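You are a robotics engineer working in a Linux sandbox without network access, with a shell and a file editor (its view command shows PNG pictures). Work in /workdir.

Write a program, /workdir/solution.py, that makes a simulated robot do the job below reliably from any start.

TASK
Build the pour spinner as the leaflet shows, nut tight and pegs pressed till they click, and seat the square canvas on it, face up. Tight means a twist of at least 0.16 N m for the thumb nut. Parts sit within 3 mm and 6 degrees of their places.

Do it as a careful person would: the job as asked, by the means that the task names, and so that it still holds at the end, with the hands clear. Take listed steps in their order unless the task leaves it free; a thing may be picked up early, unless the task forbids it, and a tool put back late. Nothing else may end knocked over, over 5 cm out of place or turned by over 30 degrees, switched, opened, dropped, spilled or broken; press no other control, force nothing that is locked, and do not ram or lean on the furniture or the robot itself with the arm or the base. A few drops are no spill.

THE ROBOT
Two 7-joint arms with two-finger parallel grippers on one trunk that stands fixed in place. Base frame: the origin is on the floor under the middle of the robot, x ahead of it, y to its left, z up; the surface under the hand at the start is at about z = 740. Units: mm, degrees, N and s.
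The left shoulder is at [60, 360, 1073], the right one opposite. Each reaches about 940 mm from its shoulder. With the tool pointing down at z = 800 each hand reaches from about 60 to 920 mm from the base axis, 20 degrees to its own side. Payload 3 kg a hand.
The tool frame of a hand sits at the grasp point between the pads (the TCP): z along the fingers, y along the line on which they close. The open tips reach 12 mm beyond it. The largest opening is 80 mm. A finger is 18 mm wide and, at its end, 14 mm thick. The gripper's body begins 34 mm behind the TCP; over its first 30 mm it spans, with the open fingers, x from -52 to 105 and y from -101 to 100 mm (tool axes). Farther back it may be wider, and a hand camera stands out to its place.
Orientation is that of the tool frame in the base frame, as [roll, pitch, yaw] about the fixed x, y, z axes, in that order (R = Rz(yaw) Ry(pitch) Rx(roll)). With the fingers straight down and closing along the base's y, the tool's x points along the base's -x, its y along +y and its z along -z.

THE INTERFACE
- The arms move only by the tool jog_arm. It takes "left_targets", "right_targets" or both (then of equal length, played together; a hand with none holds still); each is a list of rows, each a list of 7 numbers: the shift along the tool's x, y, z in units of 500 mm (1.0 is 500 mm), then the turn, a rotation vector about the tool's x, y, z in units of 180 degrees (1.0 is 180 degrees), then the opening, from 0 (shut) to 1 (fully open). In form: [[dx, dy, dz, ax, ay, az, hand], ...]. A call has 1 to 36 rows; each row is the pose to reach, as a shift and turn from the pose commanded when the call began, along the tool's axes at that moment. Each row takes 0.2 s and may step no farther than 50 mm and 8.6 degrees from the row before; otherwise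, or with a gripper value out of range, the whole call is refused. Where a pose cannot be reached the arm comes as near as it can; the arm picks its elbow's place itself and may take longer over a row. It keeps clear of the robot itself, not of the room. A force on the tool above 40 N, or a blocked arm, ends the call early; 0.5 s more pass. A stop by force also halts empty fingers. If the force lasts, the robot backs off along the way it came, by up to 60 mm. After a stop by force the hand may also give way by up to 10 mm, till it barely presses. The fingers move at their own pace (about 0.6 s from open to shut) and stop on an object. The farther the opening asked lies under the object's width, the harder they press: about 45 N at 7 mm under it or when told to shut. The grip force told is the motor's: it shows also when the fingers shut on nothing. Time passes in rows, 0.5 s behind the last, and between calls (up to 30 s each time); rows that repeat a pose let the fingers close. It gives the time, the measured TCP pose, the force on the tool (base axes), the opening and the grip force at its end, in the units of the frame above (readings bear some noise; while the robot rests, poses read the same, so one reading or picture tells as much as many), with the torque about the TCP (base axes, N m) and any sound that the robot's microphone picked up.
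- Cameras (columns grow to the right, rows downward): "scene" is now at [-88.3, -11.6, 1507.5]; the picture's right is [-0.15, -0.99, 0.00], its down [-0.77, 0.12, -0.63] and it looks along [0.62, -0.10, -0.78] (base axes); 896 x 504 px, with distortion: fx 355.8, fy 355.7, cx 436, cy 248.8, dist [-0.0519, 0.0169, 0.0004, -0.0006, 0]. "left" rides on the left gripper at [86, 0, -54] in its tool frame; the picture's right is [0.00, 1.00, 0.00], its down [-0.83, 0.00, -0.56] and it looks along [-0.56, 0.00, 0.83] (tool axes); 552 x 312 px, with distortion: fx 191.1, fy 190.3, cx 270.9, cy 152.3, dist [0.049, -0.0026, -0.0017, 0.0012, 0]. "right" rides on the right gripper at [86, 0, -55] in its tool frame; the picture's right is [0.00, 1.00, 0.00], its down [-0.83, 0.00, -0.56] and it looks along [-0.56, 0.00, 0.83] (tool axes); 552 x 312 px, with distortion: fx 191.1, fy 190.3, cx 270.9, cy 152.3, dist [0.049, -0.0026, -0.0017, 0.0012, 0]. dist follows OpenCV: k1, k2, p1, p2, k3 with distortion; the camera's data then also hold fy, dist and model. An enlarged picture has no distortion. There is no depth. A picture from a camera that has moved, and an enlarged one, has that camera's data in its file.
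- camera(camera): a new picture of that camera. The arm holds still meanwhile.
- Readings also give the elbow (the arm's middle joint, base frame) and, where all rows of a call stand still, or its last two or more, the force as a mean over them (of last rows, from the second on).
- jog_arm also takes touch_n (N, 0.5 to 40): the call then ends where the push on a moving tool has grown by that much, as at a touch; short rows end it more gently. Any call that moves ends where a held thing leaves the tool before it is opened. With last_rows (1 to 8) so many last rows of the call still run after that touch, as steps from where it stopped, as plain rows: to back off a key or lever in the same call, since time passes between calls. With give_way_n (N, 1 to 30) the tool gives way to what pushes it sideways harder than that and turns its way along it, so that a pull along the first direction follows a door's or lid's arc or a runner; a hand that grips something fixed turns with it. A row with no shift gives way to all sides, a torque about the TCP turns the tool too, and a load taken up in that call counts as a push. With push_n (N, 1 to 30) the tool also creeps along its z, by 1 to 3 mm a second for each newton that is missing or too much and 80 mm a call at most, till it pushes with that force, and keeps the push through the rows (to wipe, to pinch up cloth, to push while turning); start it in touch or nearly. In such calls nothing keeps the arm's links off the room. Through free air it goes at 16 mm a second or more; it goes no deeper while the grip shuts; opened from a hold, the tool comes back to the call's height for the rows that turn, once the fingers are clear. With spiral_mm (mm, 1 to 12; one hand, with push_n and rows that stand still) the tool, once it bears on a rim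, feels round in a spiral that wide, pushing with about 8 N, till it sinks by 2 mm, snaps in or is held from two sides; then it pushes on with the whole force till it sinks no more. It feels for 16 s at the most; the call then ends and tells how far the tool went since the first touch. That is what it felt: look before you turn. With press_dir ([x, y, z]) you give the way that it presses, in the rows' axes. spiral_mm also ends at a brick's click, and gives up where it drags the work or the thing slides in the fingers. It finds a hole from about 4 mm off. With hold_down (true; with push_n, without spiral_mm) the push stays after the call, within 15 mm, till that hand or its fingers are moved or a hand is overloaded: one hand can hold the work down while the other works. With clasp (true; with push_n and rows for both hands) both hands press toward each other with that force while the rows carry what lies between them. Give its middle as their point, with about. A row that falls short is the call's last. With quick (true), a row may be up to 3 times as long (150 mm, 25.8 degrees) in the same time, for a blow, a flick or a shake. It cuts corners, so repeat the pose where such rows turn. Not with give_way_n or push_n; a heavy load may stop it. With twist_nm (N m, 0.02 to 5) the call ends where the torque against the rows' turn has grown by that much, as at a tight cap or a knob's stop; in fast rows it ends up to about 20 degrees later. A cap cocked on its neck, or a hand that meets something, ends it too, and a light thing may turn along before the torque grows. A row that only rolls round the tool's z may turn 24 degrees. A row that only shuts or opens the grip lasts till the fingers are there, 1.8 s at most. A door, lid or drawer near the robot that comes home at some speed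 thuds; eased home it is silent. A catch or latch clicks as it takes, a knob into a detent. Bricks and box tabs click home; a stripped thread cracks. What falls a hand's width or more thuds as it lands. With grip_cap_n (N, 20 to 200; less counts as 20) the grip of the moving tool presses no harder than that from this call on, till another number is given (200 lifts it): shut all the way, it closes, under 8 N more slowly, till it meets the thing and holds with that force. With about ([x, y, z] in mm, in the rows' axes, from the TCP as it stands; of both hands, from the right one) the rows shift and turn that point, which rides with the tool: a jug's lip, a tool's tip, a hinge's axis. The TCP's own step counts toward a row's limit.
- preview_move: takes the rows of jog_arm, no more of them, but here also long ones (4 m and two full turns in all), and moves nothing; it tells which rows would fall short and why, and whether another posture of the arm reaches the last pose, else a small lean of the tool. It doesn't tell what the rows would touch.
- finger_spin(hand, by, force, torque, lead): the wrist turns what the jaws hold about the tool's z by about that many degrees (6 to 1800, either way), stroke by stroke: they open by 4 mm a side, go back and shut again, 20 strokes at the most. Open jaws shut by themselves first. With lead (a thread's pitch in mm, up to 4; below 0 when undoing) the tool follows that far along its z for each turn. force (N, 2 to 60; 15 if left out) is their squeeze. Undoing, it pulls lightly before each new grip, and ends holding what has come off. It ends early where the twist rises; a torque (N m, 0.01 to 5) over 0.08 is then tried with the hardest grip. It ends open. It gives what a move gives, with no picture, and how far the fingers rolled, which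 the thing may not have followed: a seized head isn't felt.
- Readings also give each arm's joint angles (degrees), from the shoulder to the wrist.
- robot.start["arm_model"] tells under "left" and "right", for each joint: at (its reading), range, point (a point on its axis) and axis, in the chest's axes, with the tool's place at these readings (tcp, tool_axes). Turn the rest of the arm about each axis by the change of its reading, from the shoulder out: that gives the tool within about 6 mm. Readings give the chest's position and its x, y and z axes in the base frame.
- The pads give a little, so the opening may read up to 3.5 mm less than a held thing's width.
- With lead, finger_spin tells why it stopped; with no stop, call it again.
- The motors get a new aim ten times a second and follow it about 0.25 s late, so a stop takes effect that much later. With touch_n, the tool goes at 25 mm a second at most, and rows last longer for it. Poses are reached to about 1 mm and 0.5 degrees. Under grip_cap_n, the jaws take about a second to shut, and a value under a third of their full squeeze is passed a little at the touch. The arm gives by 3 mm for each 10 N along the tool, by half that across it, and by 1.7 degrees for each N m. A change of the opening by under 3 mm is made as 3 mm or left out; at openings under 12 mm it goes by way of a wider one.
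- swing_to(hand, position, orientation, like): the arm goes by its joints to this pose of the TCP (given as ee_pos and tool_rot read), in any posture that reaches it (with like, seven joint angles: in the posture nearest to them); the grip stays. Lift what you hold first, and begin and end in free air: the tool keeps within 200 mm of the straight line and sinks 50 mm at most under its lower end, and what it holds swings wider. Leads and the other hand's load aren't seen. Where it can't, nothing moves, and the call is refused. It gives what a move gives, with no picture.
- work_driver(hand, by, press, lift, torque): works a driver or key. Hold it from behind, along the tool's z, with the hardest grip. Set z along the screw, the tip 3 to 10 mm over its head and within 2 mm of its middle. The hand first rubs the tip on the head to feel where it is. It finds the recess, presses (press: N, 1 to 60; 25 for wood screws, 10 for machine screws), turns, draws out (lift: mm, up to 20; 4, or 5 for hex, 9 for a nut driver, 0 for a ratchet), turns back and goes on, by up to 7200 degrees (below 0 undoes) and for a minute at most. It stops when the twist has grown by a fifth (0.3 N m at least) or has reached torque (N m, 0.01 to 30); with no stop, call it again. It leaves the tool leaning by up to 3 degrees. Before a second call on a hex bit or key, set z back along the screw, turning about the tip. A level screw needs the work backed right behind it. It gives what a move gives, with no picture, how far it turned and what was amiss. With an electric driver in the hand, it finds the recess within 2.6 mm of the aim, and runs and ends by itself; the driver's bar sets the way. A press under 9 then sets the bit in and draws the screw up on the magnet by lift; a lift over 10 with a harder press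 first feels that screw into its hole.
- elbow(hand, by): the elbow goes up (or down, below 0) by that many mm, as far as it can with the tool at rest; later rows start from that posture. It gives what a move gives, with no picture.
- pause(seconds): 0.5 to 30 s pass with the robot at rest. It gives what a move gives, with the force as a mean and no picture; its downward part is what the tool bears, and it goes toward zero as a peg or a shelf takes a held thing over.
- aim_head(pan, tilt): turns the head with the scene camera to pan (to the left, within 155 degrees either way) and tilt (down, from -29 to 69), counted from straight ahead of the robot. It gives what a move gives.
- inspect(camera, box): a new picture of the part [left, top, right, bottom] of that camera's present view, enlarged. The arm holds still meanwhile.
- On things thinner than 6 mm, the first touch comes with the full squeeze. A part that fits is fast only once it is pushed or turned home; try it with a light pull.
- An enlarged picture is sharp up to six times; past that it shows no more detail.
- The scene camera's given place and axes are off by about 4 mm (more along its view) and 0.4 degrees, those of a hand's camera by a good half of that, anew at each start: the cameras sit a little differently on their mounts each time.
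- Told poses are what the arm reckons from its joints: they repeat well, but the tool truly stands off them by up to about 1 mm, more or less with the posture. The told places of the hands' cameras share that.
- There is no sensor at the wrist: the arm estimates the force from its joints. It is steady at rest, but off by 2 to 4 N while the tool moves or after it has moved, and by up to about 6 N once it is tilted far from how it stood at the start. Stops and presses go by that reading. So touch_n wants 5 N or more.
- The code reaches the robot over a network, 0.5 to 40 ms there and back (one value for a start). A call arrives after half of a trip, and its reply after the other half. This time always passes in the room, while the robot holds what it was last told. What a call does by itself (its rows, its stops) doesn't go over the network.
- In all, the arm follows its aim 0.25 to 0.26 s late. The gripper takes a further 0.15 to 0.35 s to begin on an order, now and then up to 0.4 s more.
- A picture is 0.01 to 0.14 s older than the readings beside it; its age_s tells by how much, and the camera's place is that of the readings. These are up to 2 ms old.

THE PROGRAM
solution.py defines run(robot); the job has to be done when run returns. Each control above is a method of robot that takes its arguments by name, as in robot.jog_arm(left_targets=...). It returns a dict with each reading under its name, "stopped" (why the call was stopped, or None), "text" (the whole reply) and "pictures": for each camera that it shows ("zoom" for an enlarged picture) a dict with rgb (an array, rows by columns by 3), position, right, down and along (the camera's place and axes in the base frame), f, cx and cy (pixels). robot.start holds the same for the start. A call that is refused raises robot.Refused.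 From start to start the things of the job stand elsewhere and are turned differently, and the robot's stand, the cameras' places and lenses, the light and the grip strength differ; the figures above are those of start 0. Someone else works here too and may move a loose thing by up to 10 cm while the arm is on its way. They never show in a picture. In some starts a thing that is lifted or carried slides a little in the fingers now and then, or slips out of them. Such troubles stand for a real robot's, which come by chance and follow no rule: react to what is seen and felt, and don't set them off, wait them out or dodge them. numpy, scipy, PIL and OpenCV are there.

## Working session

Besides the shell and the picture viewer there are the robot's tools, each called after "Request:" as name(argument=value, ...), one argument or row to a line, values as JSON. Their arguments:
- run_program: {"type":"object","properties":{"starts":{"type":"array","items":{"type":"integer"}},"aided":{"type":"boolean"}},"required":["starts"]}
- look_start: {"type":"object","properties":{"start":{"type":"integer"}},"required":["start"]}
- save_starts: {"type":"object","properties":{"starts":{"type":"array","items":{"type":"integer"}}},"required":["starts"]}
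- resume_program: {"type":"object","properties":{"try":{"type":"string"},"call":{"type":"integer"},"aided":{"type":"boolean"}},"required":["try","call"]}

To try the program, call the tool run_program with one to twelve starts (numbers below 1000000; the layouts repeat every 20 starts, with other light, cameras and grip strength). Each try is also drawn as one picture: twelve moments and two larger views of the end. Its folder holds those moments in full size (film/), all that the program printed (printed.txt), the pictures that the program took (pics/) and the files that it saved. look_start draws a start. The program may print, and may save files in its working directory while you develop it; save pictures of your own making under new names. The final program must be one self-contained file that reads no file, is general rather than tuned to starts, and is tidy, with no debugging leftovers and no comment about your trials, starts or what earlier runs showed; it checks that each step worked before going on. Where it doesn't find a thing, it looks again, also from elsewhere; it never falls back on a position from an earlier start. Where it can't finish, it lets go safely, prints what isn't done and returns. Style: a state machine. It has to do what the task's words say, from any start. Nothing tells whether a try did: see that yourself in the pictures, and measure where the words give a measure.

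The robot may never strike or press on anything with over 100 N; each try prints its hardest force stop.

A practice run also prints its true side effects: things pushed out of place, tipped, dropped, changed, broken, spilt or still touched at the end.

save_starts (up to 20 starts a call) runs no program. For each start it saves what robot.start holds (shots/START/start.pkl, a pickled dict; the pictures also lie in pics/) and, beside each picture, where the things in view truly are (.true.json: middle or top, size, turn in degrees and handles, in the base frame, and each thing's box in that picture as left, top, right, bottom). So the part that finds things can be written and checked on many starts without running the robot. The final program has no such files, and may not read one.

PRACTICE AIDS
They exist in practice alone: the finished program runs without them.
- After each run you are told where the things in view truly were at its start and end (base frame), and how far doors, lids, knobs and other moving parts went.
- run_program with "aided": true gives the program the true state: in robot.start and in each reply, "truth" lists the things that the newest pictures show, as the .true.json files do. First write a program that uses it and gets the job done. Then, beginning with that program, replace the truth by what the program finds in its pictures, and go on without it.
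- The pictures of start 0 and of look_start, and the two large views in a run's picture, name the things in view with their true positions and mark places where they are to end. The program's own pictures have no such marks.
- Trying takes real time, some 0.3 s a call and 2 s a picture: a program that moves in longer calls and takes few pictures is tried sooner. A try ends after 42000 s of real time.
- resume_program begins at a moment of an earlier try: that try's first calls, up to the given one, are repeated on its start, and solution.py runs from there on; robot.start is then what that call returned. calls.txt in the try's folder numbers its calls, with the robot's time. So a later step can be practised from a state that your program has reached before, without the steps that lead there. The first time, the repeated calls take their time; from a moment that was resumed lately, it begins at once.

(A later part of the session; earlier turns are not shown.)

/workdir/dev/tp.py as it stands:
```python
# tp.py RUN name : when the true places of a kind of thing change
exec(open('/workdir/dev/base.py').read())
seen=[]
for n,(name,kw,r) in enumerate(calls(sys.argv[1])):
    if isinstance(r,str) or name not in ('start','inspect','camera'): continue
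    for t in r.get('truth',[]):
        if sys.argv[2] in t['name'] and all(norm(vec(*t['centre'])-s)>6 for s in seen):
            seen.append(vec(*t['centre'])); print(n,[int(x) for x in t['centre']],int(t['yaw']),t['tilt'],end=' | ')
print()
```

```bash
cd /workdir && cat src/58_plan.py src/55_bench.py
```

```text
# ------------------------------------------------------------------ choosing grasps

# A way to take a part. Release is where to set it down again, or None if it can be fitted as it is held.
Plan = namedtuple("Plan", "cost arm grasp width release")
Stroke = namedtuple("Stroke", "cost arm start end")

HOVER, PAD_MIDDLE, FINGERTIP, JAW_PLAY, SHALLOW_GRASP = 55.0, 3.0, 12.0, 11.0, 5.5
CAMERA_DOWN, CAMERA_UP = -32, 47
PITCHES = [(0, pitch, 0) for pitch in (0, -12, 12, -24, 24, CAMERA_DOWN, 38, CAMERA_UP)]
ROLLS = [(roll, 0, 0) for roll in (-14, 14, -24, 24)]
GRIP_HEIGHTS = {"ring": 6.0, "nut": 7.0, "hub": 12.0, "peg": 11.0, "blue arm": 8.0, "orange arm": 8.0}
SELF_RIGHTING, ARM_ROLL = 21.0, 58.0
DETOUR_COST, HELPER_COST = 10.0, 3.0


def holds(part):
    """Where the pads can close on a part: a cost, the point and the hand's yaw."""
    pose, point = part.pose, part.pose(UP * GRIP_HEIGHTS[part.kind])
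    if part.kind in ARMS:
        return [(cost, point + side * offset * pose.R[:, 0], bearing(side * pose.R[:, 0]))
                for side in (1, -1) for offset, cost in ((40, 0), (52, 1), (66, 3), (-40, 3), (-60, 5))]
    if 45 < pose.tilt < 155:
        yaw = bearing(pose.R[:, 2])
        ways = ((0, point, yaw), (0, point, yaw + 180), (4, part.middle, yaw + 90), (4, part.middle, yaw + 270))
        slants = ((0, 0), (-22, 0), (22, 0), (0, -6), (0, 6)) if part.stray else ((0, 0),)
        return [(cost + abs(skew) / 8 + abs(aside) / 2, place + aside * heading(yaw), yaw + skew)
                for (cost, place, yaw), (skew, aside) in product(ways, slants)]
    return [(0, point, pose.yaw + spin) for spin in range(0, 360, 90 if part.kind == "hub" else 15)]


def clear_of_bench(tool, opening, z):
    return tool.raised(max(0.0, z + 1.8 - tool(hand_cloud(opening))[:, 2].min()))


def twist_cost(arm, start, goal):
    yaw = arm.chain.attitude(goal)[0]
    return max(0.0, abs(yaw - arm.chain.easy_yaw(goal.p)) - 90) / 30 + abs(yaw - arm.chain.attitude(start)[0]) / 120


def reach_cost(arm, joints, tool, terrain):
    """What it costs to come down to a pose from a posture, and the posture that the arm then has."""
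    postures = arm.chain.follow(joints, tool.raised(HOVER), tool)
    if postures is None:
        return math.inf, None
    _, points, axes = arm.chain.forward(postures[-1])
    wrist = points[5] + np.outer((-70, 0, 70), axes[5])
    slack = min(map(arm.chain.slack, postures[len(postures) // 3:]))
    if slack < 3 or max(terrain.lift(wrist - 62 * UP, 22), terrain.lift(wrist - 35 * UP, 56)) > 0:
        return math.inf, None
    return max(0.0, 20 - slack) / 4, postures[-1]


def cheapest(options, finish):
    """The best of options, each led by a cost to which finish(option) may only add."""
    best = None
    for option in sorted(options, key=lambda option: option[0]):
        if option[0] >= (math.inf if best is None else best[0] - 0.3):
            break
        finished = finish(option)
        if finished[0] < (math.inf if best is None else best[0]):
            best = finished
    return best


class Planner:
    """Chooses how to take or push one part, and where to set it down if it cannot be fitted straight away."""

    def __init__(self, bench, part, fitter, also=()):
        self.bench, self.part, self.fitter = bench, part, fitter
        self.terrain = bench.terrain(part, also)

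    @cached_property
    def spots(self):
        return self.bench.free_spots(self.terrain, self.fitter.chain.shoulder)

    def righting(self, grip):
        """The lean of the hand that stands a held part up, or lays an upturned one on its side, or None.

        It comes with the angle that is left for the part to fall through.
        """
        def tilt(lean):
            return (Pose(R=fingers_down(0) @ turn(lean)) @ grip).tilt

        if self.part.kind in ARMS and self.part.pose.tilt > 60:
            return min((tilt(lean), lean) for lean in ((-ARM_ROLL, 0, 0), (ARM_ROLL, 0, 0)))
        for goal in (0, 90) if self.part.pose.tilt > 120 else (0,):
            off, pitch = min((abs(tilt((0, pitch, 0)) - goal), pitch) for pitch in range(CAMERA_DOWN, CAMERA_UP + 1))
            if off < SELF_RIGHTING:
                return off, (0, pitch, 0)
        return None

    def release(self, arm, joints, grasp, grip, width):
        """The cost of the best pose for setting the held part down, and that pose."""
        righting, options = self.righting(grip), []
        held = Pose(R=fingers_down(0) @ turn(righting[1])) if righting else grasp
        body = np.vstack([hand_cloud(width + 2 * JAW_PLAY), grip(self.part.shape.cloud)])
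        for spin in range(0, 360, 20):
            tool = held.turned(turn(UP * spin))
            part = tool @ grip
            foot = vec(*part(self.part.shape.middle)[:2], part(self.part.shape.corners)[:, 2].min() - 0.3)
            tool = clear_of_bench(tool.shifted(-foot), width, 0)
            for rank, spot in enumerate(self.spots):
                pose = tool.shifted(spot)
                cost = 0.4 * rank + self.terrain.crowding(pose(body)) + twist_cost(arm, grasp, pose)
                if part.tilt > 45:
                    off = wrap(bearing(part.R[:, 2]) - bearing(self.fitter.chain.shoulder - spot))
                    cost += max(0.0, abs(off) - 40) / 10
                options.append((cost, pose))
        best = cheapest(options, lambda option: (option[0] + reach_cost(arm, joints, option[1], self.terrain)[0],
                                                 option[1]))
        return best or (math.inf, None)

    def grasps(self):
        """The poses in which the hand has room to take the part: a cost, the pose, its lean and the width."""
        cloud = self.part.pose(self.part.shape.cloud)
        floor = max(self.bench.z, cloud[:, 2].min()) if self.part.stray else self.bench.z
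        for (cost, point, yaw), lean in product(holds(self.part), PITCHES + ROLLS * self.part.stray):
            between_pads = cloud[np.abs((cloud - point) @ heading(yaw)) < 17]
            R, width = fingers_down(yaw) @ turn(lean), round(np.ptp(between_pads @ heading(yaw + 90)))
            deep = clear_of_bench(Pose(point - PAD_MIDDLE * R[:, 2], R), width + JAW_PLAY, floor)
            crowding, rise = min((self.terrain.crowding(deep.raised(rise)(hand_cloud(width + JAW_PLAY))) + rise, rise)
                                 for rise in (0, SHALLOW_GRASP))
            if crowding < math.inf and deep.raised(rise).inv()(point)[2] < FINGERTIP - 2:
                yield cost + crowding + abs(lean[0]) / 4, deep.raised(rise), norm(lean), width

    def plan(self, arms, shift, dislike):
        """The best plan, or None. With shift, the part is set down elsewhere in any case."""
        options, tilt = [], self.part.pose.tilt
        for (cost, grasp, lean, width), arm in product(self.grasps(), arms):
            cost += dislike(grasp) + twist_cost(arm, arm.aim, grasp) + HELPER_COST * (arm is not self.fitter)
            direct = tilt < 4 and lean == 0 and arm is self.fitter and not shift
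            righting = tilt > 45 and self.righting(grasp.inv() @ self.part.pose)
            if righting:
                cost += max(0.0, righting[0] - 11) / 6
            elif not direct:
                cost += DETOUR_COST + lean / 20
            options.append((cost, arm, grasp, width, direct))
        return cheapest(options, self.finish)

    def finish(self, option):
        cost, arm, grasp, width, direct = option
        strain, joints = reach_cost(arm, arm.joints, grasp, self.terrain)
        if direct or joints is None:
            return Plan(cost + strain, arm, grasp, width, None)
        further, release = self.release(arm, joints, grasp, grasp.inv() @ self.part.pose, width)
        return Plan(cost + strain + max(0.0, further - 2), arm, grasp, width, release)

    def pushes(self, way, length):
        """The poses from which the shut fingers have room to push the part along a way, each with a cost."""
        middle, corners, hand = self.part.middle, self.part.corners, hand_cloud(0)
        top, across = corners[:, 2].max(), np.cross(UP, way)
        for yaw, lean in product(range(0, 360, 30), PITCHES + ROLLS):
            R = fingers_down(bearing(way) + yaw) @ turn(lean)
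            start = clear_of_bench(Pose(middle - FINGERTIP / 2 * R[:, 2], R), 0, corners[:, 2].min() + 1)
            points = start(hand)
            in_lane = np.abs((points - middle) @ across) < np.ptp(corners @ across) / 2 + 2
            front = (points[in_lane & (points[:, 2] < top + 1)] @ way).max(initial=middle @ way)
            start = start.shifted(way * ((corners @ way).min() - front - 4))
            rise = max(0.0, *(self.terrain.lift(start.shifted(way * along)(hand), 2) + 1.5
                              for along in np.linspace(0, length + 4, 4)))
            if start(UP * FINGERTIP)[2] + rise < top - 4:
                yield rise / 3 + norm(lean) / 20 + abs(wrap(yaw, 90)) / 20, start.raised(rise)

    def stroke(self, arms, ways, length):
        """The best push, along one of the ways, that brings the part toward open bench; or None."""
        ground, room, options = self.bench.ground(self.part), self.bench.room(self.terrain), []
        for way in ways:
            if all(ground.lift(self.part.corners + way * along, 0) < 5 for along in np.linspace(12, length, 4)):
                cramped = (80 - min(80, room[tuple(cells_of(np.array([self.part.middle + way * length]))[0])])) / 5
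                options += [Stroke(cramped + cost + twist_cost(arm, arm.aim, start), arm, start,
                                   start.shifted(way * (length + 4)))
                            for (cost, start), arm in product(self.pushes(way, length), arms)]
        return cheapest(options, lambda stroke: stroke._replace(cost=stroke.cost + sum(
            reach_cost(stroke.arm, stroke.arm.joints, pose, self.terrain)[0] for pose in (stroke.start, stroke.end))))


# The canvas is pinched at its -x edge, with one finger under it. Hold is the hand's pose in the canvas's frame.
# The hand goes from beside that edge to where its lower finger is under it, and on to where it pinches.
# Slant is the share of that way in which it moves along its fingers, like a shovel, rather than along the canvas.
Scoop = namedtuple("Scoop", "cost canvas hold slant beside under pinch", defaults=[0, None, None, None])


def edge_hold(along, flip):
    axes = np.array([[0.0, 0, 1], [1, 0, 0], [0, 1, 0]]) @ turn(UP * flip)
    return Pose((11 - CANVAS_HALF, along, CANVAS_THICKNESS / 2), axes)


def edges_of(canvas):
    """The canvas's frame for each of its edges, with a cost. The handiest edge is the one to the right."""
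    frames = [canvas @ level((0, 0, 0), spin) for spin in range(0, 360, 90)]
    return [(abs(wrap(frame.yaw - 80)) / 15, frame) for frame in frames]


def plan_scoop(arm, options, support, terrain):
    """The best of several ways to take the canvas off the points support, or to lay it on them; or None.

    The hand is too deep to lie level with the canvas. So it dips as far as it has to,
    and the pinched canvas is tipped up about the far end of its support.
    """
    def finish(scoop):
        def dips(pose, about):
            return (pose.turned(turn(angle * canvas.R[:, 1]), canvas(about)) for angle in np.arange(3, 55, 0.5))

        def beside(hand):
            return hand.shifted(-33 * (scoop.slant * hand.R[:, 2] + (1 - scoop.slant) * canvas.R[:, 0]))

        def clear(opening, *hands):
            return all(terrain.lift(hand(hand_cloud(opening)), 2) < -2.5 for hand in hands)

        canvas, flat, gap = scoop.canvas, scoop.canvas @ scoop.hold, 4.0
        gaping = flat.shifted(canvas.R[:, 2] * ((WIDE_OPEN - CANVAS_THICKNESS) / 2 - gap))
        pivot = min(CANVAS_HALF, canvas.inv()(support)[:, 0].max())
        under = next((hand for hand in dips(gaping, (5 - CANVAS_HALF, 0, -gap))
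                      if clear(WIDE_OPEN, hand, beside(hand))), None)
        pinch = under and next((hand for hand in dips(flat, (pivot, 0, 0)) if clear(CANVAS_THICKNESS, hand)), None)
        if pinch is None:
            return scoop._replace(cost=math.inf)
        strain = max(reach_cost(arm, arm.joints, pose, terrain)[0] for pose in (beside(under), pinch))
        steepness = max(0.0, 52 - angle_between(under.R[:, 2], -UP)) / 4
        return scoop._replace(cost=scoop.cost + strain + steepness, beside=beside(under), under=under, pinch=pinch)

    return cheapest(options, finish)

# ------------------------------------------------------------------ what stands on the bench

TERRAIN_CELL = PLAN_CELL / 2

# Where the spinner's parts are looked for, from the base. Another kit lies farther to the left.
AREA_START, AREA_END = vec(-380, -620, 0), vec(200, 380, 120)

# What it costs a plan to have no more than so many mm of room round the hand.
ROOM_COSTS = {22: 0.0, 14: 0.5, 8: 2.0, 4: 6.0, 2: 14.0}


class Thing:
    """A stray part lies askew or in a tight place, and has to be laid out in the open before it is fitted."""

    def __init__(self, kind, pose, stray=False):
        self.kind, self.shape, self.pose, self.stray = kind, SHAPES[kind], pose, stray

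    @property
    def corners(self):
        return self.pose(self.shape.corners)

    @property
    def middle(self):
        return self.pose(self.shape.middle)


def shape_of(things, frame=Pose()):
    """Several things as one shape in a frame."""
    shape = Shape()
    for thing in things:
        shape.add(thing.shape, frame.inv() @ thing.pose)
    return shape


def cells_of(points):
    last = (PLAN_END - PLAN_START) / TERRAIN_CELL - 1
    return np.clip(np.round((points[:, :2] - PLAN_START) / TERRAIN_CELL), 0, last).astype(np.int32)


def widen(heights, margin):
    side = 2 * round(margin / TERRAIN_CELL) + 1
    return cv2.dilate(heights, cv2.getStructuringElement(cv2.MORPH_ELLIPSE, (side, side)))


def heights_with(heights, things):
    for thing in things:
        for corners in map(thing.pose, thing.shape.hulls):
            outline = cv2.convexHull(np.ascontiguousarray(cells_of(corners)[:, ::-1]))
            heights = np.maximum(heights, cv2.fillConvexPoly(np.zeros_like(heights), outline, corners[:, 2].max()))
    return heights


class Terrain:
    """A map of the heights to keep above."""

    def __init__(self, heights):
        self.widened = {0: heights}

    def lift(self, points, margin):
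        """How far the points must rise to be over all that lies within margin mm of them."""
        if margin not in self.widened:
            self.widened[margin] = widen(self.widened[0], margin)
        return float((self.widened[margin][tuple(cells_of(points).T)] - points[:, 2]).max())

    def crowding(self, points):
        return next((cost for margin, cost in ROOM_COSTS.items() if self.lift(points, margin) <= 0), math.inf)


class Bench:
    """The base, the parts fitted to it, the loose parts and all else that is in the way."""

    def __init__(self, base):
        self.base, self.rest, self.leaflet = Thing("base", base), None, None
        self.z = base.p[2]
        self.grid = plan_grid(self.z, TERRAIN_CELL)
        self.clutter = np.float32(self.grid[..., 2])
        self.fitted, self.loose = [], []

    @property
    def fixtures(self):
        return [thing for thing in (self.base, self.rest) if thing]

    @property
    def cross(self):
        return [thing for thing in self.fitted if thing.kind in ARMS]

    def stock(self, kind):
        return [thing for thing in self.loose if thing.kind == kind]

    def set_clutter(self, carved):
        """Keeps those carved heights that no known thing accounts for, and adds the leaflet's slope.

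        The map's left edge stands for all that may lie beyond it.
        """
        heights = cv2.resize(carved, self.clutter.shape[::-1], interpolation=cv2.INTER_NEAREST)
        known = widen(heights_with(np.zeros_like(heights), self.fixtures + self.loose), 14) > 0
        heights[self.grid[..., 0] < self.base.pose.p[0] - 270] = 0
        count, labels = cv2.connectedComponents(np.uint8(heights > 0))
        explained, unexplained = (np.bincount(labels[(heights > 20) & cells], minlength=count)
                                  for cells in (known, ~known))
        foreign = unexplained > np.maximum(40, 0.3 * explained)
        heights = np.where(foreign[labels] & ~known, np.maximum(heights, 25), 0)
        depth, across, _ = np.moveaxis(self.leaflet.pose.inv()(self.grid), -1, 0)
        heights[(depth > -12) & (np.abs(across) < LEAFLET_HALF_WIDTH + 20)] = 0
        board = (depth > -1) & (np.abs(across) < LEAFLET_HALF_WIDTH + 6)
        heights[board] = np.minimum(5 + depth[board] / math.tan(math.radians(LEAFLET_LEAN)), TALLEST)
        heights[:, -1] = TALLEST
        self.clutter = np.float32(self.z + heights)

    def lookalikes(self, kind):
        """The known things that a picture could mistake for a further part of a kind."""
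        return shape_of([self.leaflet] + [thing for thing in self.fitted + self.loose
                                          if thing.kind == kind or {thing.kind, kind} <= set(GREY_KINDS)])

    def vacant(self, points):
        """Which of the points lie in the work area, and in nothing that is known to be there."""
        offsets = points - self.base.pose.p
        return (((offsets > AREA_START) & (offsets < AREA_END)).all(1)
                & (points[:, 2] > self.clutter[tuple(cells_of(points).T)])
                & ~shape_of(self.fixtures + self.fitted + self.loose).contains(points, 2))

    def move_base(self, place):
        by = (place - self.base.pose.p) * (1, 1, 0)
        for thing in [self.base] + self.fitted:
            thing.pose = thing.pose.shifted(by)

    def rides(self, thing):
        """Whether a loose part lies up on the spinner."""
        offset = thing.middle - self.base.pose.p
        return thing.kind != "canvas" and offset[2] > SPINDLE_FOOT + 4 and norm(offset[:2]) < STUD_REACH + 15

    def spin(self, degrees):
        riders = [thing for thing in self.loose if self.rides(thing) and thing.middle[2] > self.z + SEATS["peg"]]
        for thing in self.fitted + riders:
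            thing.pose = thing.pose.turned(turn(UP * degrees), self.base.pose.p)

    def terrain(self, without=None, also=()):
        things = [thing for thing in self.fixtures + self.fitted + self.loose if thing is not without]
        return Terrain(heights_with(self.clutter, things + list(also)))

    def ground(self, without):
        """The terrain less the cross and the canvas, under which a small part passes."""
        low = [thing for thing in self.loose if thing is not without and thing.kind != "canvas"]
        return Terrain(heights_with(self.clutter, self.fixtures + low))

    def room(self, terrain):
        """Over each cell, how far it is to the nearest thing; below zero within a thing."""
        free = terrain.widened[0] < self.z + 1
        return TERRAIN_CELL * (ndimage.distance_transform_edt(free) - ndimage.distance_transform_edt(~free))

    def free_spots(self, terrain, shoulder):
        """The roomiest places, clear of the spinner, at a handy distance from a shoulder."""
        from_base, from_shoulder = (np.linalg.norm((self.grid - point)[..., :2], axis=2)
                                    for point in (self.base.pose.p, shoulder))
        merit = np.minimum(self.room(terrain), from_base - 125).clip(None, 85)
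        merit -= 0.12 * np.abs(from_shoulder - 540) + 0.06 * from_base
        ahead, left, _ = np.moveaxis(self.grid - self.base.pose.p, -1, 0)
        merit[(ahead < -290) | (ahead > 60) | (left < -400) | (left > 260)] = -math.inf
        spots = []
        for _ in range(7):
            spots.append(self.grid.reshape(-1, 3)[merit.argmax()])
            merit[np.linalg.norm(self.grid - spots[-1], axis=2) < 70] = -math.inf
        return spots
```

```bash
cd /workdir && cat src/50_arm.py dev/build.py dev/drop.py
```

```text
# ------------------------------------------------------------------ the robot

BENCH_GUESS, WIDE_OPEN = 740.0, 80.0


class Trouble(Exception):
    """A step did not work out."""


class Eye:
    """A camera. It learns the bench's colour from its first wide picture."""

    def __init__(self, robot, name):
        self.robot, self.name = robot, name
        self.lens = robot.start["pictures"][name]
        self.bench_tint = None

    def look_wide(self):
        self.lens = self.robot.camera(camera=self.name)["pictures"][self.name]
        view = self.view_of(self.lens)
        if self.bench_tint is None:
            tints, shown = view.plan(view.tint, plan_grid(BENCH_GUESS)[25:125, 70:270])
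            self.bench_tint = view.bench_tint = np.median(tints[shown], axis=0)
        return view

    def look_at(self, points, margin):
        box = View(self.lens, self.camera).box(points, margin)
        return self.view_of(self.robot.inspect(camera=self.name, box=box)["pictures"]["zoom"])


class Head(Eye):
    def __init__(self, robot):
        super().__init__(robot, "scene")
        self.correction = Pose()

    @property
    def camera(self):
        return self.correction @ camera_pose(self.lens)

    def view_of(self, picture):
        return View(picture, self.correction @ camera_pose(picture), self.bench_tint)

    def agree(self, seen, known):
        """Corrects the camera's place by a thing whose pose a hand has measured."""
        self.correction = known @ seen.inv() @ self.correction


class Arm(Eye):
    """One arm with its gripper and camera. Its aim is the pose last commanded, its pose the one measured."""

    def __init__(self, robot, name):
        super().__init__(robot, name)
        chest = Pose(robot.start["chest position"], turn(turn_of(np.transpose(robot.start["chest axes"]))))
        self.chain = Chain(robot.start["arm_model"][name], chest)
        self.held_width, self.heard = None, ""
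        self.read(robot.start)
        self.aim, self.opening = self.pose, WIDE_OPEN
        self.mount = self.pose.inv() @ camera_pose(self.lens)
        self.calibrated = False
        self.parking = Pose(self.chain.shoulder * (1, 1.4, 1) + (330, 0, 0), fingers_down(0))

    def read(self, reply):
        position, angles, force, moment, joints, self.width = (
            reply[f"{self.name}_{key}"] for key in ("ee_pos", "tool_rot", "ft_force", "moment", "joint angles", "width"))
        self.pose = Pose(position, Rotation.from_euler("xyz", angles, degrees=True).as_matrix())
        self.force, self.moment, self.joints = vec(*force), vec(*moment), vec(*joints)
        self.stopped, self.fell_short = reply["stopped"], "out of reach" in reply["text"]
        self.heard += reply["text"]

    def command(self, control, **arguments):
        """Runs one of the robot's own routines on this arm."""
        reply = getattr(self.robot, control)(hand=self.name, **arguments)
        self.read(reply)
        self.aim = self.pose
        return reply

    def jog(self, poses, openings=None, **options):
        openings = [self.opening] * len(poses) if openings is None else openings
        steps = [self.aim.inv() @ pose for pose in poses]
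        rows = [[float(value) for value in (*step.p / 500, *turn_of(step.R) / 180, opening / WIDE_OPEN)]
                for step, opening in zip(steps, openings)]
        self.read(self.robot.jog_arm(**{f"{self.name}_targets": rows}, **options))
        self.aim = self.pose if self.stopped or self.fell_short else poses[-1]
        self.opening = openings[-1]
        if self.held_width and (self.width < self.held_width - 8 or "left the tool" in (self.stopped or "")):
            self.held_width = None
            raise Trouble("the part slipped out of the fingers")

    def follow(self, path, step, swing=8.0, **options):
        """Goes straight through poses, step mm or swing degrees a row, till the end or a stop."""
        poses = [self.aim]
        for pose in path:
            last = poses[-1]
            distance, angle = last.gap(pose)
            count = max(1, math.ceil(max(distance / step, angle / swing)))
            poses += [last.toward(pose, k / count) for k in range(1, count + 1)]
        batch = []
        for pose, following in zip(poses[1:], poses[2:] + [None]):
            batch.append(pose)
            if following is None or len(batch) == 36 or self.aim.gap(following)[1] > 120:
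                self.jog(batch, **options)
                batch = []
                if self.stopped:
                    break

    def move(self, *path, step=40.0):
        self.follow(path, step)
        if self.stopped or self.pose.gap(path[-1])[0] > 10:
            raise Trouble(f"the {self.name} arm did not get through: {self.stopped or 'out of reach'}")

    def feel(self, *path, step=3.0, force=6):
        """Moves gently till it touches something. Tells how far from the end that was."""
        self.follow(path, step, swing=2.0, touch_n=force)
        return self.pose.gap(path[-1])[0]

    def home_in(self, pose, point, tolerance):
        """Comes straight down onto a pose. The joints stick, so a miss at a point of the tool takes a new approach."""
        aim = pose
        self.move(aim.raised(6), step=10)
        for _ in range(4):
            self.jog([aim.raised(rise) for rise in (6, 6, 5, 4, 3, 2, 1, 0, 0)])
            miss = (pose(point) - self.pose(point)) * (1, 1, 0)
            if norm(miss) < tolerance:
                break
            aim = aim.shifted(0.8 * miss)

    def rub(self, radius):
        """Bears lightly on a rim and circles outward, so that the held part catches in its hole."""
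        start = self.aim.raised(-1.5)
        self.jog([start.shifted(radius * share * heading(1200 * share)) for share in np.linspace(0, 1, 36)])
        self.jog([Pose(self.pose.p, start.R)])

    def spin(self, degrees, **options):
        """Turns a nut stroke by stroke, and comes back with open fingers.

        Tells how far the fingers rolled, and whether the twist stopped them.
        """
        start, wrist, self.held_width = self.pose, self.joints[6], None
        reply = self.command("finger_spin", by=degrees, lead=math.copysign(THREAD_PITCH, degrees), **options)
        self.opening = round(self.width)
        if self.stopped and "twist" not in self.stopped:
            raise Trouble(f"the nut cannot be turned: {self.stopped}")
        axis = self.chain.forward(self.joints)[2][6]
        self.move(*(self.aim.turned(turn(axis * angle)) for angle in np.linspace(0, wrist - self.joints[6], 5)))
        self.move(start.at_height(min(self.aim.p[2], start.p[2])))
        return reply["fingers rolled"], bool(reply["stopped"])

    def grip(self, narrowest, widest):
        self.jog([self.aim], [0])
        if not narrowest < self.width < widest:
            raise Trouble("the fingers did not close on the part")
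        self.held_width = self.width

    def open(self, opening, rows=1):
        openings = np.linspace(min(self.width, opening), opening, rows + 1)[1:].clip(0, WIDE_OPEN)
        self.held_width = None
        self.jog([self.aim] * rows, openings)

    def settle(self):
        """Comes to rest in free air, where the measured pose tells what is commanded."""
        self.read(self.robot.pause(seconds=0.5))
        distance, angle = self.aim.gap(self.pose)
        self.aim = self.aim.toward(self.pose, 1.0 if distance > 1.5 or angle > 0.6 else 0.6)

    def straighten(self):
        """High over the bench: returns to the arm's natural posture if it has drifted from it."""
        natural = self.chain.follow(self.chain.zero, self.aim)
        if natural and np.abs(natural[-1] - self.joints).max() > 25:
            self.command("swing_to", position=self.aim.p.tolist(), like=natural[-1].tolist(),
                         orientation=Rotation.from_matrix(self.aim.R).as_euler("xyz", degrees=True).tolist())

    @property
    def camera(self):
        return self.pose @ self.mount

    def view_of(self, picture):
        self.pose = Pose(self.pose.p, camera_pose(picture).R @ self.mount.R.T)
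        fingers = Shape()
        for box in finger_boxes(self.width):
            fingers.block(*box, edges="")
        return View(picture, self.camera, self.bench_tint, Shape().add(fingers, self.pose))

    def calibrate(self):
        """Corrects the camera's place on the hand by where it sees the finger pads."""
        pads = pads_shape(self.width)
        view = View(self.look_at(self.pose(pads.points), 10).picture, self.mount)
        fit = refine_any(pads, map(Pose, product((0, -5, 5), repeat=3)), [view], UNTURNED, enough=0.9)
        if fit.score > 0.8:
            self.mount, self.calibrated = fit.pose.inv() @ self.mount, True

"""build.py [final | RUN CALL [STATE]] [+extra.py]"""
import sys, glob, pickle, base64
args=[a for a in sys.argv[1:] if not a.startswith('+')]; extra=[a[1:] for a in sys.argv[1:] if a.startswith('+')]
src=''.join(open(f).read() for f in sorted(glob.glob('/workdir/src/*.py')))
if args!=['final']:
    src+=open('/workdir/dev/hooks.py').read()+open('/workdir/dev/hooks2.py').read()
    if args:
        cks=[]
        with open(glob.glob(f'/workdir/runs/{args[0]}*/ck.pkl')[0],'rb') as f:
            while True:
                try: cks.append(pickle.load(f))
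                except EOFError: break
        n,name,blob=[c for c in cks if c[0]==int(args[1]) and (len(args)<3 or c[1]==args[2])][0]
        src+=f'\n_RESUME = ({n}, {name!r}, {base64.b64encode(blob)!r})\n'; print('resume at',n,name,len(blob))
    for e in extra: src+=open(e).read()
compile(src,'solution.py','exec'); open('/workdir/solution.py','w').write(src)

_SHOW, _ABORT = 0, 24
_P = dict(ring=.5, hub=.6, nut=.5, peg=.22, canvas=.6); _P['blue arm'] = _P['orange arm'] = .6
def _before(b, state):
    rng = np.random.default_rng(int(np.asarray(b.robot.start['pictures']['scene']['rgb']).sum()) if 'scene' in b.robot.start.get('pictures', {}) else globals().get('_SEED', 1))
    due, count = [None], Counter()
    grip0, jog0 = Arm.grip, Arm.jog
    def grip(self, *a):
        grip0(self, *a); kind = b.part.kind
        due[0] = rng.uniform(1, 5) if rng.random() < _P[kind] * .5 ** count[b.step, kind] else None
    def jog(self, poses, openings=None, **o):
        if self.held_width and due[0] is not None and not o:
            k = max(0, int(due[0] / .2))
            if k < len(poses) + 2:
                due[0] = None; count[b.step, b.part.kind] += 1
                rows = (list(poses) + [poses[-1]] * 6)[:k + 4][:36]; w = self.held_width; self.held_width = None
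                jog0(self, rows, [0] * (len(rows) - 4) + [w + 12] * 4)
                if b.part.kind == 'canvas': jog0(self, [self.aim] * 2, [60, 60])
                jog0(self, [self.aim], [0]); log('INJECTED', b.part.kind, self.pose.p)
                raise Trouble('the part slipped out of the fingers')
            due[0] -= .2 * len(poses) + .5
        return jog0(self, poses, openings, **o)
    Arm.grip, Arm.jog = grip, jog
    return state
```

```bash
cd /workdir && cat dev/hooks.py dev/hooks2.py; cat dev/lg.sh dev/tr.sh dev/pc.py; python3 dev/build.py 023_start66 1014 take_canvas
```

```text
# ---- dev hooks
import pickle, time, traceback
np.set_printoptions(precision=2, suppress=True, linewidth=170)
_LOG = []
def log(*a):
    with open('dev.txt', 'a') as f: print(f'[{_N[0]}]', *a, file=f)
_N = [0]
def fmt(P): return 'None' if P is None else f'{P.p.round(2)} rv{turn_of(P.R).round(1)}'
class Proxy:
    def __init__(s, robot):
        s._r = robot; s.start = robot.start; s.Refused = robot.Refused
        s._f = open('calls.pkl', 'wb'); pickle.dump(('start', {}, dict(robot.start)), s._f)
    def __getattr__(s, name):
        def call(**kw):
            _N[0] += 1
            try: r = getattr(s._r, name)(**kw)
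            except s.Refused as e:
                pickle.dump((name, kw, str(e)), s._f); log('REFUSED', name, e); raise
            pickle.dump((name, kw, dict(r)), s._f); s._f.flush()
            extra = [l for l in r['text'].split('\n') if not l.startswith(('left_', 'right_', 'chest', 'head pan', 't: '))]
            side = 'left' if 'left_targets' in kw or kw.get('hand') == 'left' else 'right'
            with open('trace.txt', 'a') as f:
                print(_N[0], r.get('t'), name, side[0], {k: (len(v) if 'targets' in k else v) for k, v in kw.items()}, *(r.get(side + '_' + k, '') for k in ('ee_pos', 'tool_rot', 'ft_force', 'width', 'finger_force', 'joint angles')), ' | '.join(extra)[:400] if name not in ('inspect', 'camera') else '', file=f)
            return r
        return call

def _wrap_states():
    for st in State:
        if st is State.DONE: continue
        def make(name, f):
            def g(self):
                import copy
                r = self.robot; objs = [self, self.head, self.fitter, self.helper]
                for o in objs: o.robot = None
                try: pickle.dump((name, self), open(f'ck_{_N[0]:03d}_{name}.pkl', 'wb')) if False else _save(name, self)
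                finally:
                    for o in objs: o.robot = r
                t = time.process_time()
                log('==', name, self.part.kind if self.part else '', fmt(self.part.pose) if self.part and name in ('approach', 'grasp') else '')
                try: return f(self)
                except (Trouble, r.Refused) as e:
                    log('TROUBLE', e); _LOG.append(e)
                    if len(_LOG) < _SHOW: print(f'[{_N[0]}] {name} {self.part.kind if self.part else ""}: {str(e)[:70]}')
                    if len(_LOG) > _ABORT: self.moves = 999
                    raise
                finally:
                    if time.process_time() - t > 8: log('cpu', round(time.process_time() - t, 1))
            return g
        setattr(Builder, st.name.lower(), make(st.name.lower(), getattr(Builder, st.name.lower())))
def _flat(o, memo):
    if isinstance(o, Shape): return ('@shape', next(k for k, v in SHAPES.items() if v is o))
    if isinstance(o, tuple) and hasattr(o, '_fields'): return ('@nt', type(o).__name__, [_flat(x, memo) for x in o])
    if isinstance(o, Exception): return str(o)
    if isinstance(o, (list, tuple)): return ('@seq', isinstance(o, tuple), [_flat(x, memo) for x in o])
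    if isinstance(o, (Builder, Eye, Bench, Thing, Pose, Chain)):
        if id(o) in memo: return ('@ref', id(o))
        memo[id(o)] = o
        return ('@obj', type(o).__name__, id(o), {k: ({**v, 'rgb': np.zeros(np.shape(v['rgb']), np.uint8)} if k == 'lens' else _flat(v, memo)) for k, v in vars(o).items()})
    return o
def _unflat(o, memo):
    if not (isinstance(o, tuple) and o and isinstance(o[0], str) and o[0][:1] == '@'): return o
    if o[0] == '@shape': return SHAPES[o[1]]
    if o[0] == '@nt': return globals()[o[1]](*[_unflat(x, memo) for x in o[2]])
    if o[0] == '@seq': return (tuple if o[1] else list)(_unflat(x, memo) for x in o[2])
    if o[0] == '@ref': return memo[o[1]]
    x = memo[o[2]] = object.__new__(globals()[o[1]])
    for k, v in o[3].items(): x.__dict__[k] = _unflat(v, memo)
    return x
def _save(name, b):
    import zlib
    with open('ck.pkl', 'ab') as f: pickle.dump((_N[0], name, zlib.compress(pickle.dumps(_flat(b, {})), 1)), f)
def _wrap_fn(owner, name, show):
    f = getattr(owner, name) if owner else globals()[name]
    def g(*a, **k):
        r = f(*a, **k); s = show(r, *a)
        if s: log('  ', name, s)
        return r
    setattr(owner, name, g) if owner else globals().__setitem__(name, g)
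def _show_refine(r, shape, guess, *a):
    import sys
    fr = sys._getframe(2).f_code.co_name
    if fr in ('find_parts', '<genexpr>', 'refine_any') or sys._getframe(3).f_code.co_name == '<genexpr>': return None
    return f'{fr} {next((k for k, v in SHAPES.items() if v is shape), "")} s={r.score:.2f} at {r.pose.p.round(1)} d={(r.pose.p - guess.p).round(2)} r={turn_of(r.pose.R @ guess.R.T).round(1)}'
_RESUME, _SHOW, _ABORT = None, 7, 20
def _install():
    _wrap_states()
    _wrap_fn(None, 'refine', _show_refine)
    _wrap_fn(None, 'refine_any', lambda r, shape, *a: f'{__import__("sys")._getframe(2).f_code.co_name} {next((k for k, v in SHAPES.items() if v is shape), "")} s={r.score:.2f} {fmt(r.pose)}')
    _wrap_fn(Bulk, 'clumps', lambda r, *a: str([p.round().tolist() for p in r[:6]]))
    _wrap_fn(Planner, 'stroke', lambda r, *a: 'None' if r is None else f'{r.arm.name} cost {r.cost:.1f} {fmt(r.start)} to {r.end.p.round()}')
    _wrap_fn(None, 'find_parts', lambda r, v, kind, *a: kind + ' ' + ' | '.join(f'{f.score:.2f} {f.pose(SHAPES[kind].middle).round()} t{f.pose.tilt:.0f}' for f in r))
    _wrap_fn(Builder, 'choose', lambda r, b, part: 'None' if r is None else f'{r.arm.name} cost {r.cost:.1f} {r.grasp.p.round()} yaw {hand_yaw(r.grasp):.0f} lean {angle_between(r.grasp.R[:, 2], -UP):.0f} ' + ('direct' if r.release is None else f'release {r.release.p.round()}'))
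    _wrap_fn(Builder, 'measure_grip', lambda r, b, *a: f'{r} {fmt(b.grip)}')
    _wrap_fn(Builder, 'lower_to', lambda r, b, *a: f'{b.height_held():.1f} off {((b.arm.pose @ b.grip).p - b.seat.p)[:2] @ b.arm.pose.R[:2, :2]}')
    _wrap_fn(Arm, 'home_in', lambda r, arm, pose, point, tol: f'miss {(arm.pose(point) - pose(point)) @ pose.R}')
    _wrap_fn(None, 'plan_scoop', lambda r, *a: 'None' if r is None else f'slant {r.slant} cost {r.cost:.1f} yaw {r.canvas.yaw:.0f} along {r.hold.p[1]} ' + ' '.join(f'{p.p.round()} dip {90 - angle_between(p.R[:, 2], -UP):.1f}' for p in r[4:]))
def run(robot):
    _install()
    proxy = Proxy(robot)
    if _RESUME is None:
        b, state = Builder(proxy), State.SURVEY
    else:
        import zlib, base64
        n, name, blob = _RESUME; _N[0] = n
        b, state = _unflat(pickle.loads(zlib.decompress(base64.b64decode(blob))), {}), State[name.upper()]
        for k, v in dict(fastened=False, failed_grasps=[], clues=[], empty_places=[]).items(): b.__dict__.setdefault(k, v)
        if 'fixtures' in vars(b.bench):
            b.bench.rest = vars(b.bench).pop('fixtures')[1]; b.bench.leaflet = Thing('leaflet', level(b.bench.base.pose.p + (150, 0, 0)))
            for t in b.bench.fixtures + b.bench.loose + b.bench.fitted: t.stray = False
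        for o in (b, b.head, b.fitter, b.helper): o.robot = proxy
    state = globals().get('_before', lambda b, s: s)(b, state)
    b.run(state)
    print('steps done', b.step, 'cpu', round(time.process_time()))
#!/bin/bash
# lg.sh RUN A B [width]
awk -F'[][]' -v a=$2 -v b=$3 '$2>=a && $2<=b' /workdir/runs/$1*/dev.txt | sed -E 's/ +/ /g; s/([0-9]\.[0-9])[0-9] /\1 /g' | grep -v -E "^\[[0-9]+\] (find_parts [a-z ]+ $|choose|refine find_parts)" | cut -c1-${4:-130}
#!/bin/bash
# tr.sh RUN FROM TO [j]  : trace lines (with j: keep joints)
f=$(ls -d /workdir/runs/$1* | head -1)/trace.txt
if [ -z "$4" ]; then J='s/\[[^][]*, [^][]*, [^][]*, [^][]*, [^][]*, [^][]*, [^][]*\]//'; else J=''; fi
awk -v a=$2 -v b=$3 '$1>=a && $1<=b' $f | sed -e "s/'[a-z]*_targets'/n/" -e "$J" -e "s/, 'press_dir': \[[^]]*\]//" -e "s/[a-z]* joints allow a turn about the tool's z of: \[[^]]*\]//" -e 's/the force on the tool changed by as much as was asked.*/TOUCH/' -e "s/'//g" -e 's/, /,/g' -e 's/jog_arm/jog/' -e 's/  */ /g' | cut -c1-${W:-330}
# pc.py cols RUN:call ... montage by call numbers
exec(open('/workdir/dev/base.py').read())
ims=[]; last=None
for a in sys.argv[2:]:
    if ':' in a: run,a=a.split(':'); C=calls(run)
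    k=next(k for k in range(int(a),len(C)) if C[k][0] in ('inspect','camera')); ims.append(list(C[k][2]['pictures'].values())[0]['rgb'])
grid([cv2.resize(np.asarray(i),(552,312),interpolation=cv2.INTER_AREA) for i in ims],int(sys.argv[1]))
resume at 1014 take_canvas 693538
```

Request:
resume_program(
  try="023_start66",
  call=1014,
  aided=true,
)

```text
start 66: the program ran to its end; ended at 3669 s after 878 calls; force stops 0; side effects: none; picture: runs/024_start66/film.png
truly, at the start (base frame, mm): thrust ring middle [491.0, 193.0, 746.0], turned 173.0 degrees; slotted hub middle [478.0, -109.0, 754.0], turned 28.0 degrees; blue spinner arm middle [621.0, 106.0, 753.0], turned 6.0 degrees; orange spinner arm middle [344.0, -21.0, 753.0], turned 64.0 degrees; square canvas middle [590.0, -284.0, 783.0], turned -89.0 degrees; thumb nut middle [737.0, -23.0, 747.0], turned 27.0 degrees; canvas peg middle [448.0, 104.0, 752.0], turned 17.0 degrees; canvas peg middle [605.0, 180.0, 752.0], turned -99.0 degrees; canvas peg middle [602.0, 57.0, 752.0], turned 180.0 degrees; canvas peg middle [453.0, -312.0, 752.0], turned 132.0 degrees; long whisk middle [635.0, 283.0, 841.0], turned -90.0 degrees; canvas rest middle [590.0, -284.0, 757.0], turned -89.0 degrees; red-tipped battery middle [635.0, 335.0, 771.0], turned -90.0 degrees; whisk holder middle [635.0, 330.0, 814.0], turned -90.0 degrees; green mixing beaker middle [510.0, 370.0, 779.0], turned -90.0 degrees; battery cap middle [510.0, 285.0, 752.0], turned -90.0 degrees
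truly, at the end (base frame, mm): thrust ring middle [596.0, -13.0, 770.0], turned 138.0 degrees; slotted hub middle [596.0, -13.0, 790.0], turned -49.0 degrees; blue spinner arm middle [596.0, -13.0, 805.0], turned 131.0 degrees; orange spinner arm middle [596.0, -13.0, 805.0], turned 41.0 degrees; square canvas middle [606.0, -12.0, 832.0], turned -98.0 degrees; canvas peg middle [711.0, 35.0, 752.0], turned 150.0 degrees; canvas peg middle [524.0, -64.0, 829.0], turned 38.0 degrees; canvas peg middle [539.0, 61.0, 827.0], turned 146.0 degrees; canvas peg middle [447.0, -318.0, 752.0], turned -137.0 degrees; green mixing beaker middle [510.0, 370.0, 779.0], turned -90.0 degrees; mixer stand base middle [595.0, 524.0, 764.0], turned -90.0 degrees; long whisk middle [635.0, 283.0, 841.0], turned -90.0 degrees; battery cap middle [510.0, 285.0, 752.0], turned -90.0 degrees; red-tipped battery middle [635.0, 380.0, 771.0], turned -90.0 degrees; red-tipped battery middle [635.0, 335.0, 771.0], turned -90.0 degrees; canvas rest middle [590.0, -288.0, 757.0], turned -89.0 degrees
[1018] take_canvas canvas: the hand met something at the canvas
[1106] check_canvas canvas: the canvas is not where it was
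[1192] check_canvas canvas: the canvas is not where it was
[1277] check_canvas canvas: the canvas is not where it was
[1362] check_canvas canvas: the canvas is not where it was
[1447] check_canvas canvas: the canvas is not where it was
Not fitted: canvas. Last trouble: the canvas is not where it was.
steps done 9 cpu 1219
```

View /workdir/runs/024_start66/film.png

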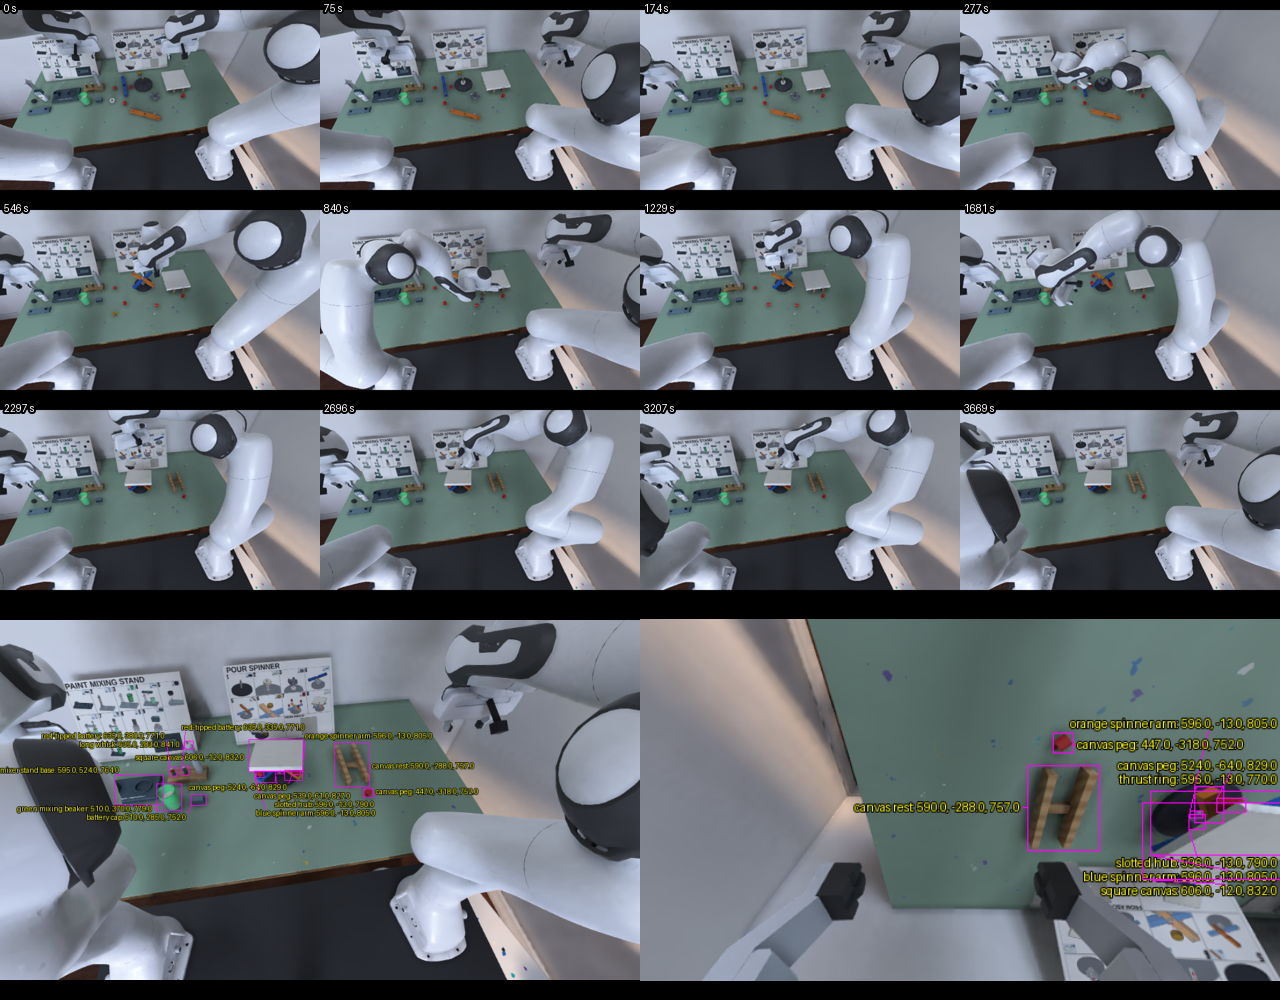

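```bash
cd /workdir; dev/lg.sh 024_start66 1014 1110 150; python3 dev/tp.py 024_start66 peg | head -40; python3 dev/tp.py 023_start66 peg | tail -20
```

```text
[1014] == take_canvas canvas 
[1014] plan_scoop slant 0.8 cost 17.6 yaw 92 along -22.0 [ 622. -261. 817.] dip 67.7 [ 621. -245. 791.] dip 67.7 [ 622. -254. 835.] dip 31.2
[1018] TROUBLE the hand met something at the canvas
[1018] == recover canvas 
[1022] == review canvas 
[1022] == search canvas 
[1040] clumps [[572.0, -262.0, 792.0], [763.0, 320.0, 817.0], [646.0, -630.0, 825.0], [637.0, 334.0, 793.0], [634.0, 270.0, 848.0]]
[1040] == examine canvas 
[1055] clumps [[583.0, -274.0, 788.0], [451.0, -316.0, 751.0]]
[1055] refine_any fit canvas s=0.9 [ 583.6 -274.9 775.36] rv[ 0. 0. 73.6]
[1055] refine_any fit canvas s=0.9 [ 583.6 -274.9 775.36] rv[ 0. 0. 73.6]
[1055] refine_any fit canvas s=0.9 [ 583.6 -274.9 775.36] rv[ 0. -0. 163.6]
[1055] refine_any fit canvas s=0.9 [ 583.6 -274.9 775.36] rv[ 0. -0. 163.6]
[1055] clumps [[583.0, -274.0, 788.0], [451.0, -316.0, 751.0]]
[1055] refine_any fit canvas s=0.9 [ 583.6 -274.9 775.36] rv[ 0. 0. 73.6]
[1055] refine_any fit canvas s=0.9 [ 583.6 -274.9 775.36] rv[ 0. 0. 73.6]
[1055] refine_any fit canvas s=0.9 [ 583.6 -274.9 775.36] rv[ 0. -0. 163.6]
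[1055] refine_any fit canvas s=0.9 [ 583.6 -274.9 775.36] rv[ 0. -0. 163.6]
[1055] refine_any measure_cross s=0.2 [606.0 -41.8 742.28] rv[ -0.3 0.8 -34.9]
[1055] refine_any measure_cross s=0.2 [604.9 -38.5 741.08] rv[ -0.1 0.1 146.4]
[1055] cpu 85.0
[1055] == next_step canvas 
[1055] == take_canvas canvas 
[1059] refine_any find_flat base s=0.5 [595.2 -13.3 741.04] rv[0. 0. 0.]
[1060] refine_any measure_spinner base s=0.4 [595.3 -12.6 740.96] rv[0. 0. 0.]
[1061] refine_any measure_cross s=0.6 [597.5 -12.2 740.2 ] rv[ 0.3 -1.3 -28.9]
[1061] refine_any measure_cross s=0.6 [595.9 -12.3 741.07] rv[ 0.1 -0. -28.8]
[1064] refine measure_base base s=0.9 at [595.6 -12.5 741. ] d=[ 0.3 0.1 -0.04] r=[ 0. 0. -0.]
[1068] refine measure_base base s=0.8 at [595.7 -12.4 741. ] d=[ 0.0 0.1 -0.04] r=[-0. 0. 0.]
[1069] refine measure_base base s=0.8 at [595.7 -12.4 740.9] d=[ 0. 0. -0.08] r=[-0. 0. 0.]
[1076] cpu 8.7
[1076] == take_canvas canvas 
[1080] refine_any find_flat base s=0.5 [594.6 -13.2 741.05] rv[ 0. -0. 0.]
[1081] refine_any measure_spinner base s=0.5 [595.2 -12.7 740.94] rv[ 0. -0. 0.]
[1082] refine_any measure_cross s=0.5 [596.3 -11.3 740.04] rv[ 0.5 -0.8 -2. ]
[1082] refine_any measure_cross s=0.5 [595.2 -11.7 741.06] rv[ 0.1 -0.2 -2.1]
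[1085] refine_any measure_canvas canvas s=1.0 [ 583.5 -275.1 775.38] rv[ 0. 0. 73.6]
[1085] plan_scoop slant 0 cost 0.4 yaw 74 along 9.0 [ 550. -358. 800.] dip 37.0 [ 559. -326. 800.] dip 37.0 [ 555. -339. 827.] dip 18.0
[1088] refine_any calibrate_head s=0.5 [598.1 -12.3 738.06] rv[ 0. -0. 0.2]
[1093] cpu 13.5
[1093] == seat_canvas canvas 
[1093] plan_scoop slant 0 cost 2.0 yaw 88 along 9.0 [ 583. -119. 864.] dip 7.5 [584. -86. 864.] dip 7.5 [584. -90. 845.] dip 3.0
[1097] refine_any lay_canvas canvas s=0.8 [593.2 -1.0 854.03] rv[-2.6 2.1 87.8]
[1103] == check_canvas canvas 
[1106] refine_any measure_canvas canvas s=0.5 [607.4 -18.1 820.73] rv[-4.3 -2. 83.1]
[1106] TROUBLE the canvas is not where it was
[1106] == recover canvas 
[1110] == review canvas 
[1110] == search canvas 
0 [711, 35, 752] 150 90 | 0 [509, -31, 830] 17 23 | 0 [576, 78, 828] 122 32 | 0 [447, -318, 752] -137 90 | 66 [526, -68, 830] 43 23 | 66 [536, 60, 828] 149 31 | 433 [522, -63, 829] 39 34 | 
0 [448, 104, 752] 17 90 | 0 [605, 180, 752] -99 90 | 0 [602, 57, 752] 180 90 | 0 [453, -312, 752] 132 90 | 205 [400, -112, 752] 171 90 | 558 [410, 96, 752] -96 138 | 580 [418, 41, 752] 130 90 | 604 [439, 78, 752] -162 90 | 625 [417, 51, 754] -81 0 | 632 [674, 21, 854] -153 1 | 651 [672, 22, 823] -152 1 | 673 [548, 23, 854] 155 0 | 696 [548, 22, 823] 156 1 | 724 [367, 87, 754] 7 0 | 731 [548, -102, 855] 37 0 | 754 [548, -102, 823] 37 1 | 769 [500, -354, 752] -134 90 | 819 [493, -177, 752] -95 90 | 874 [530, -96, 752] 139 88 | 910 [629, 46, 823] -119 0 | 910 [590, -125, 823] 70 1 | 910 [523, -22, 823] -171 0 | 933 [697, -56, 855] 5 0 | 956 [671, -103, 823] -31 1 | 
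```

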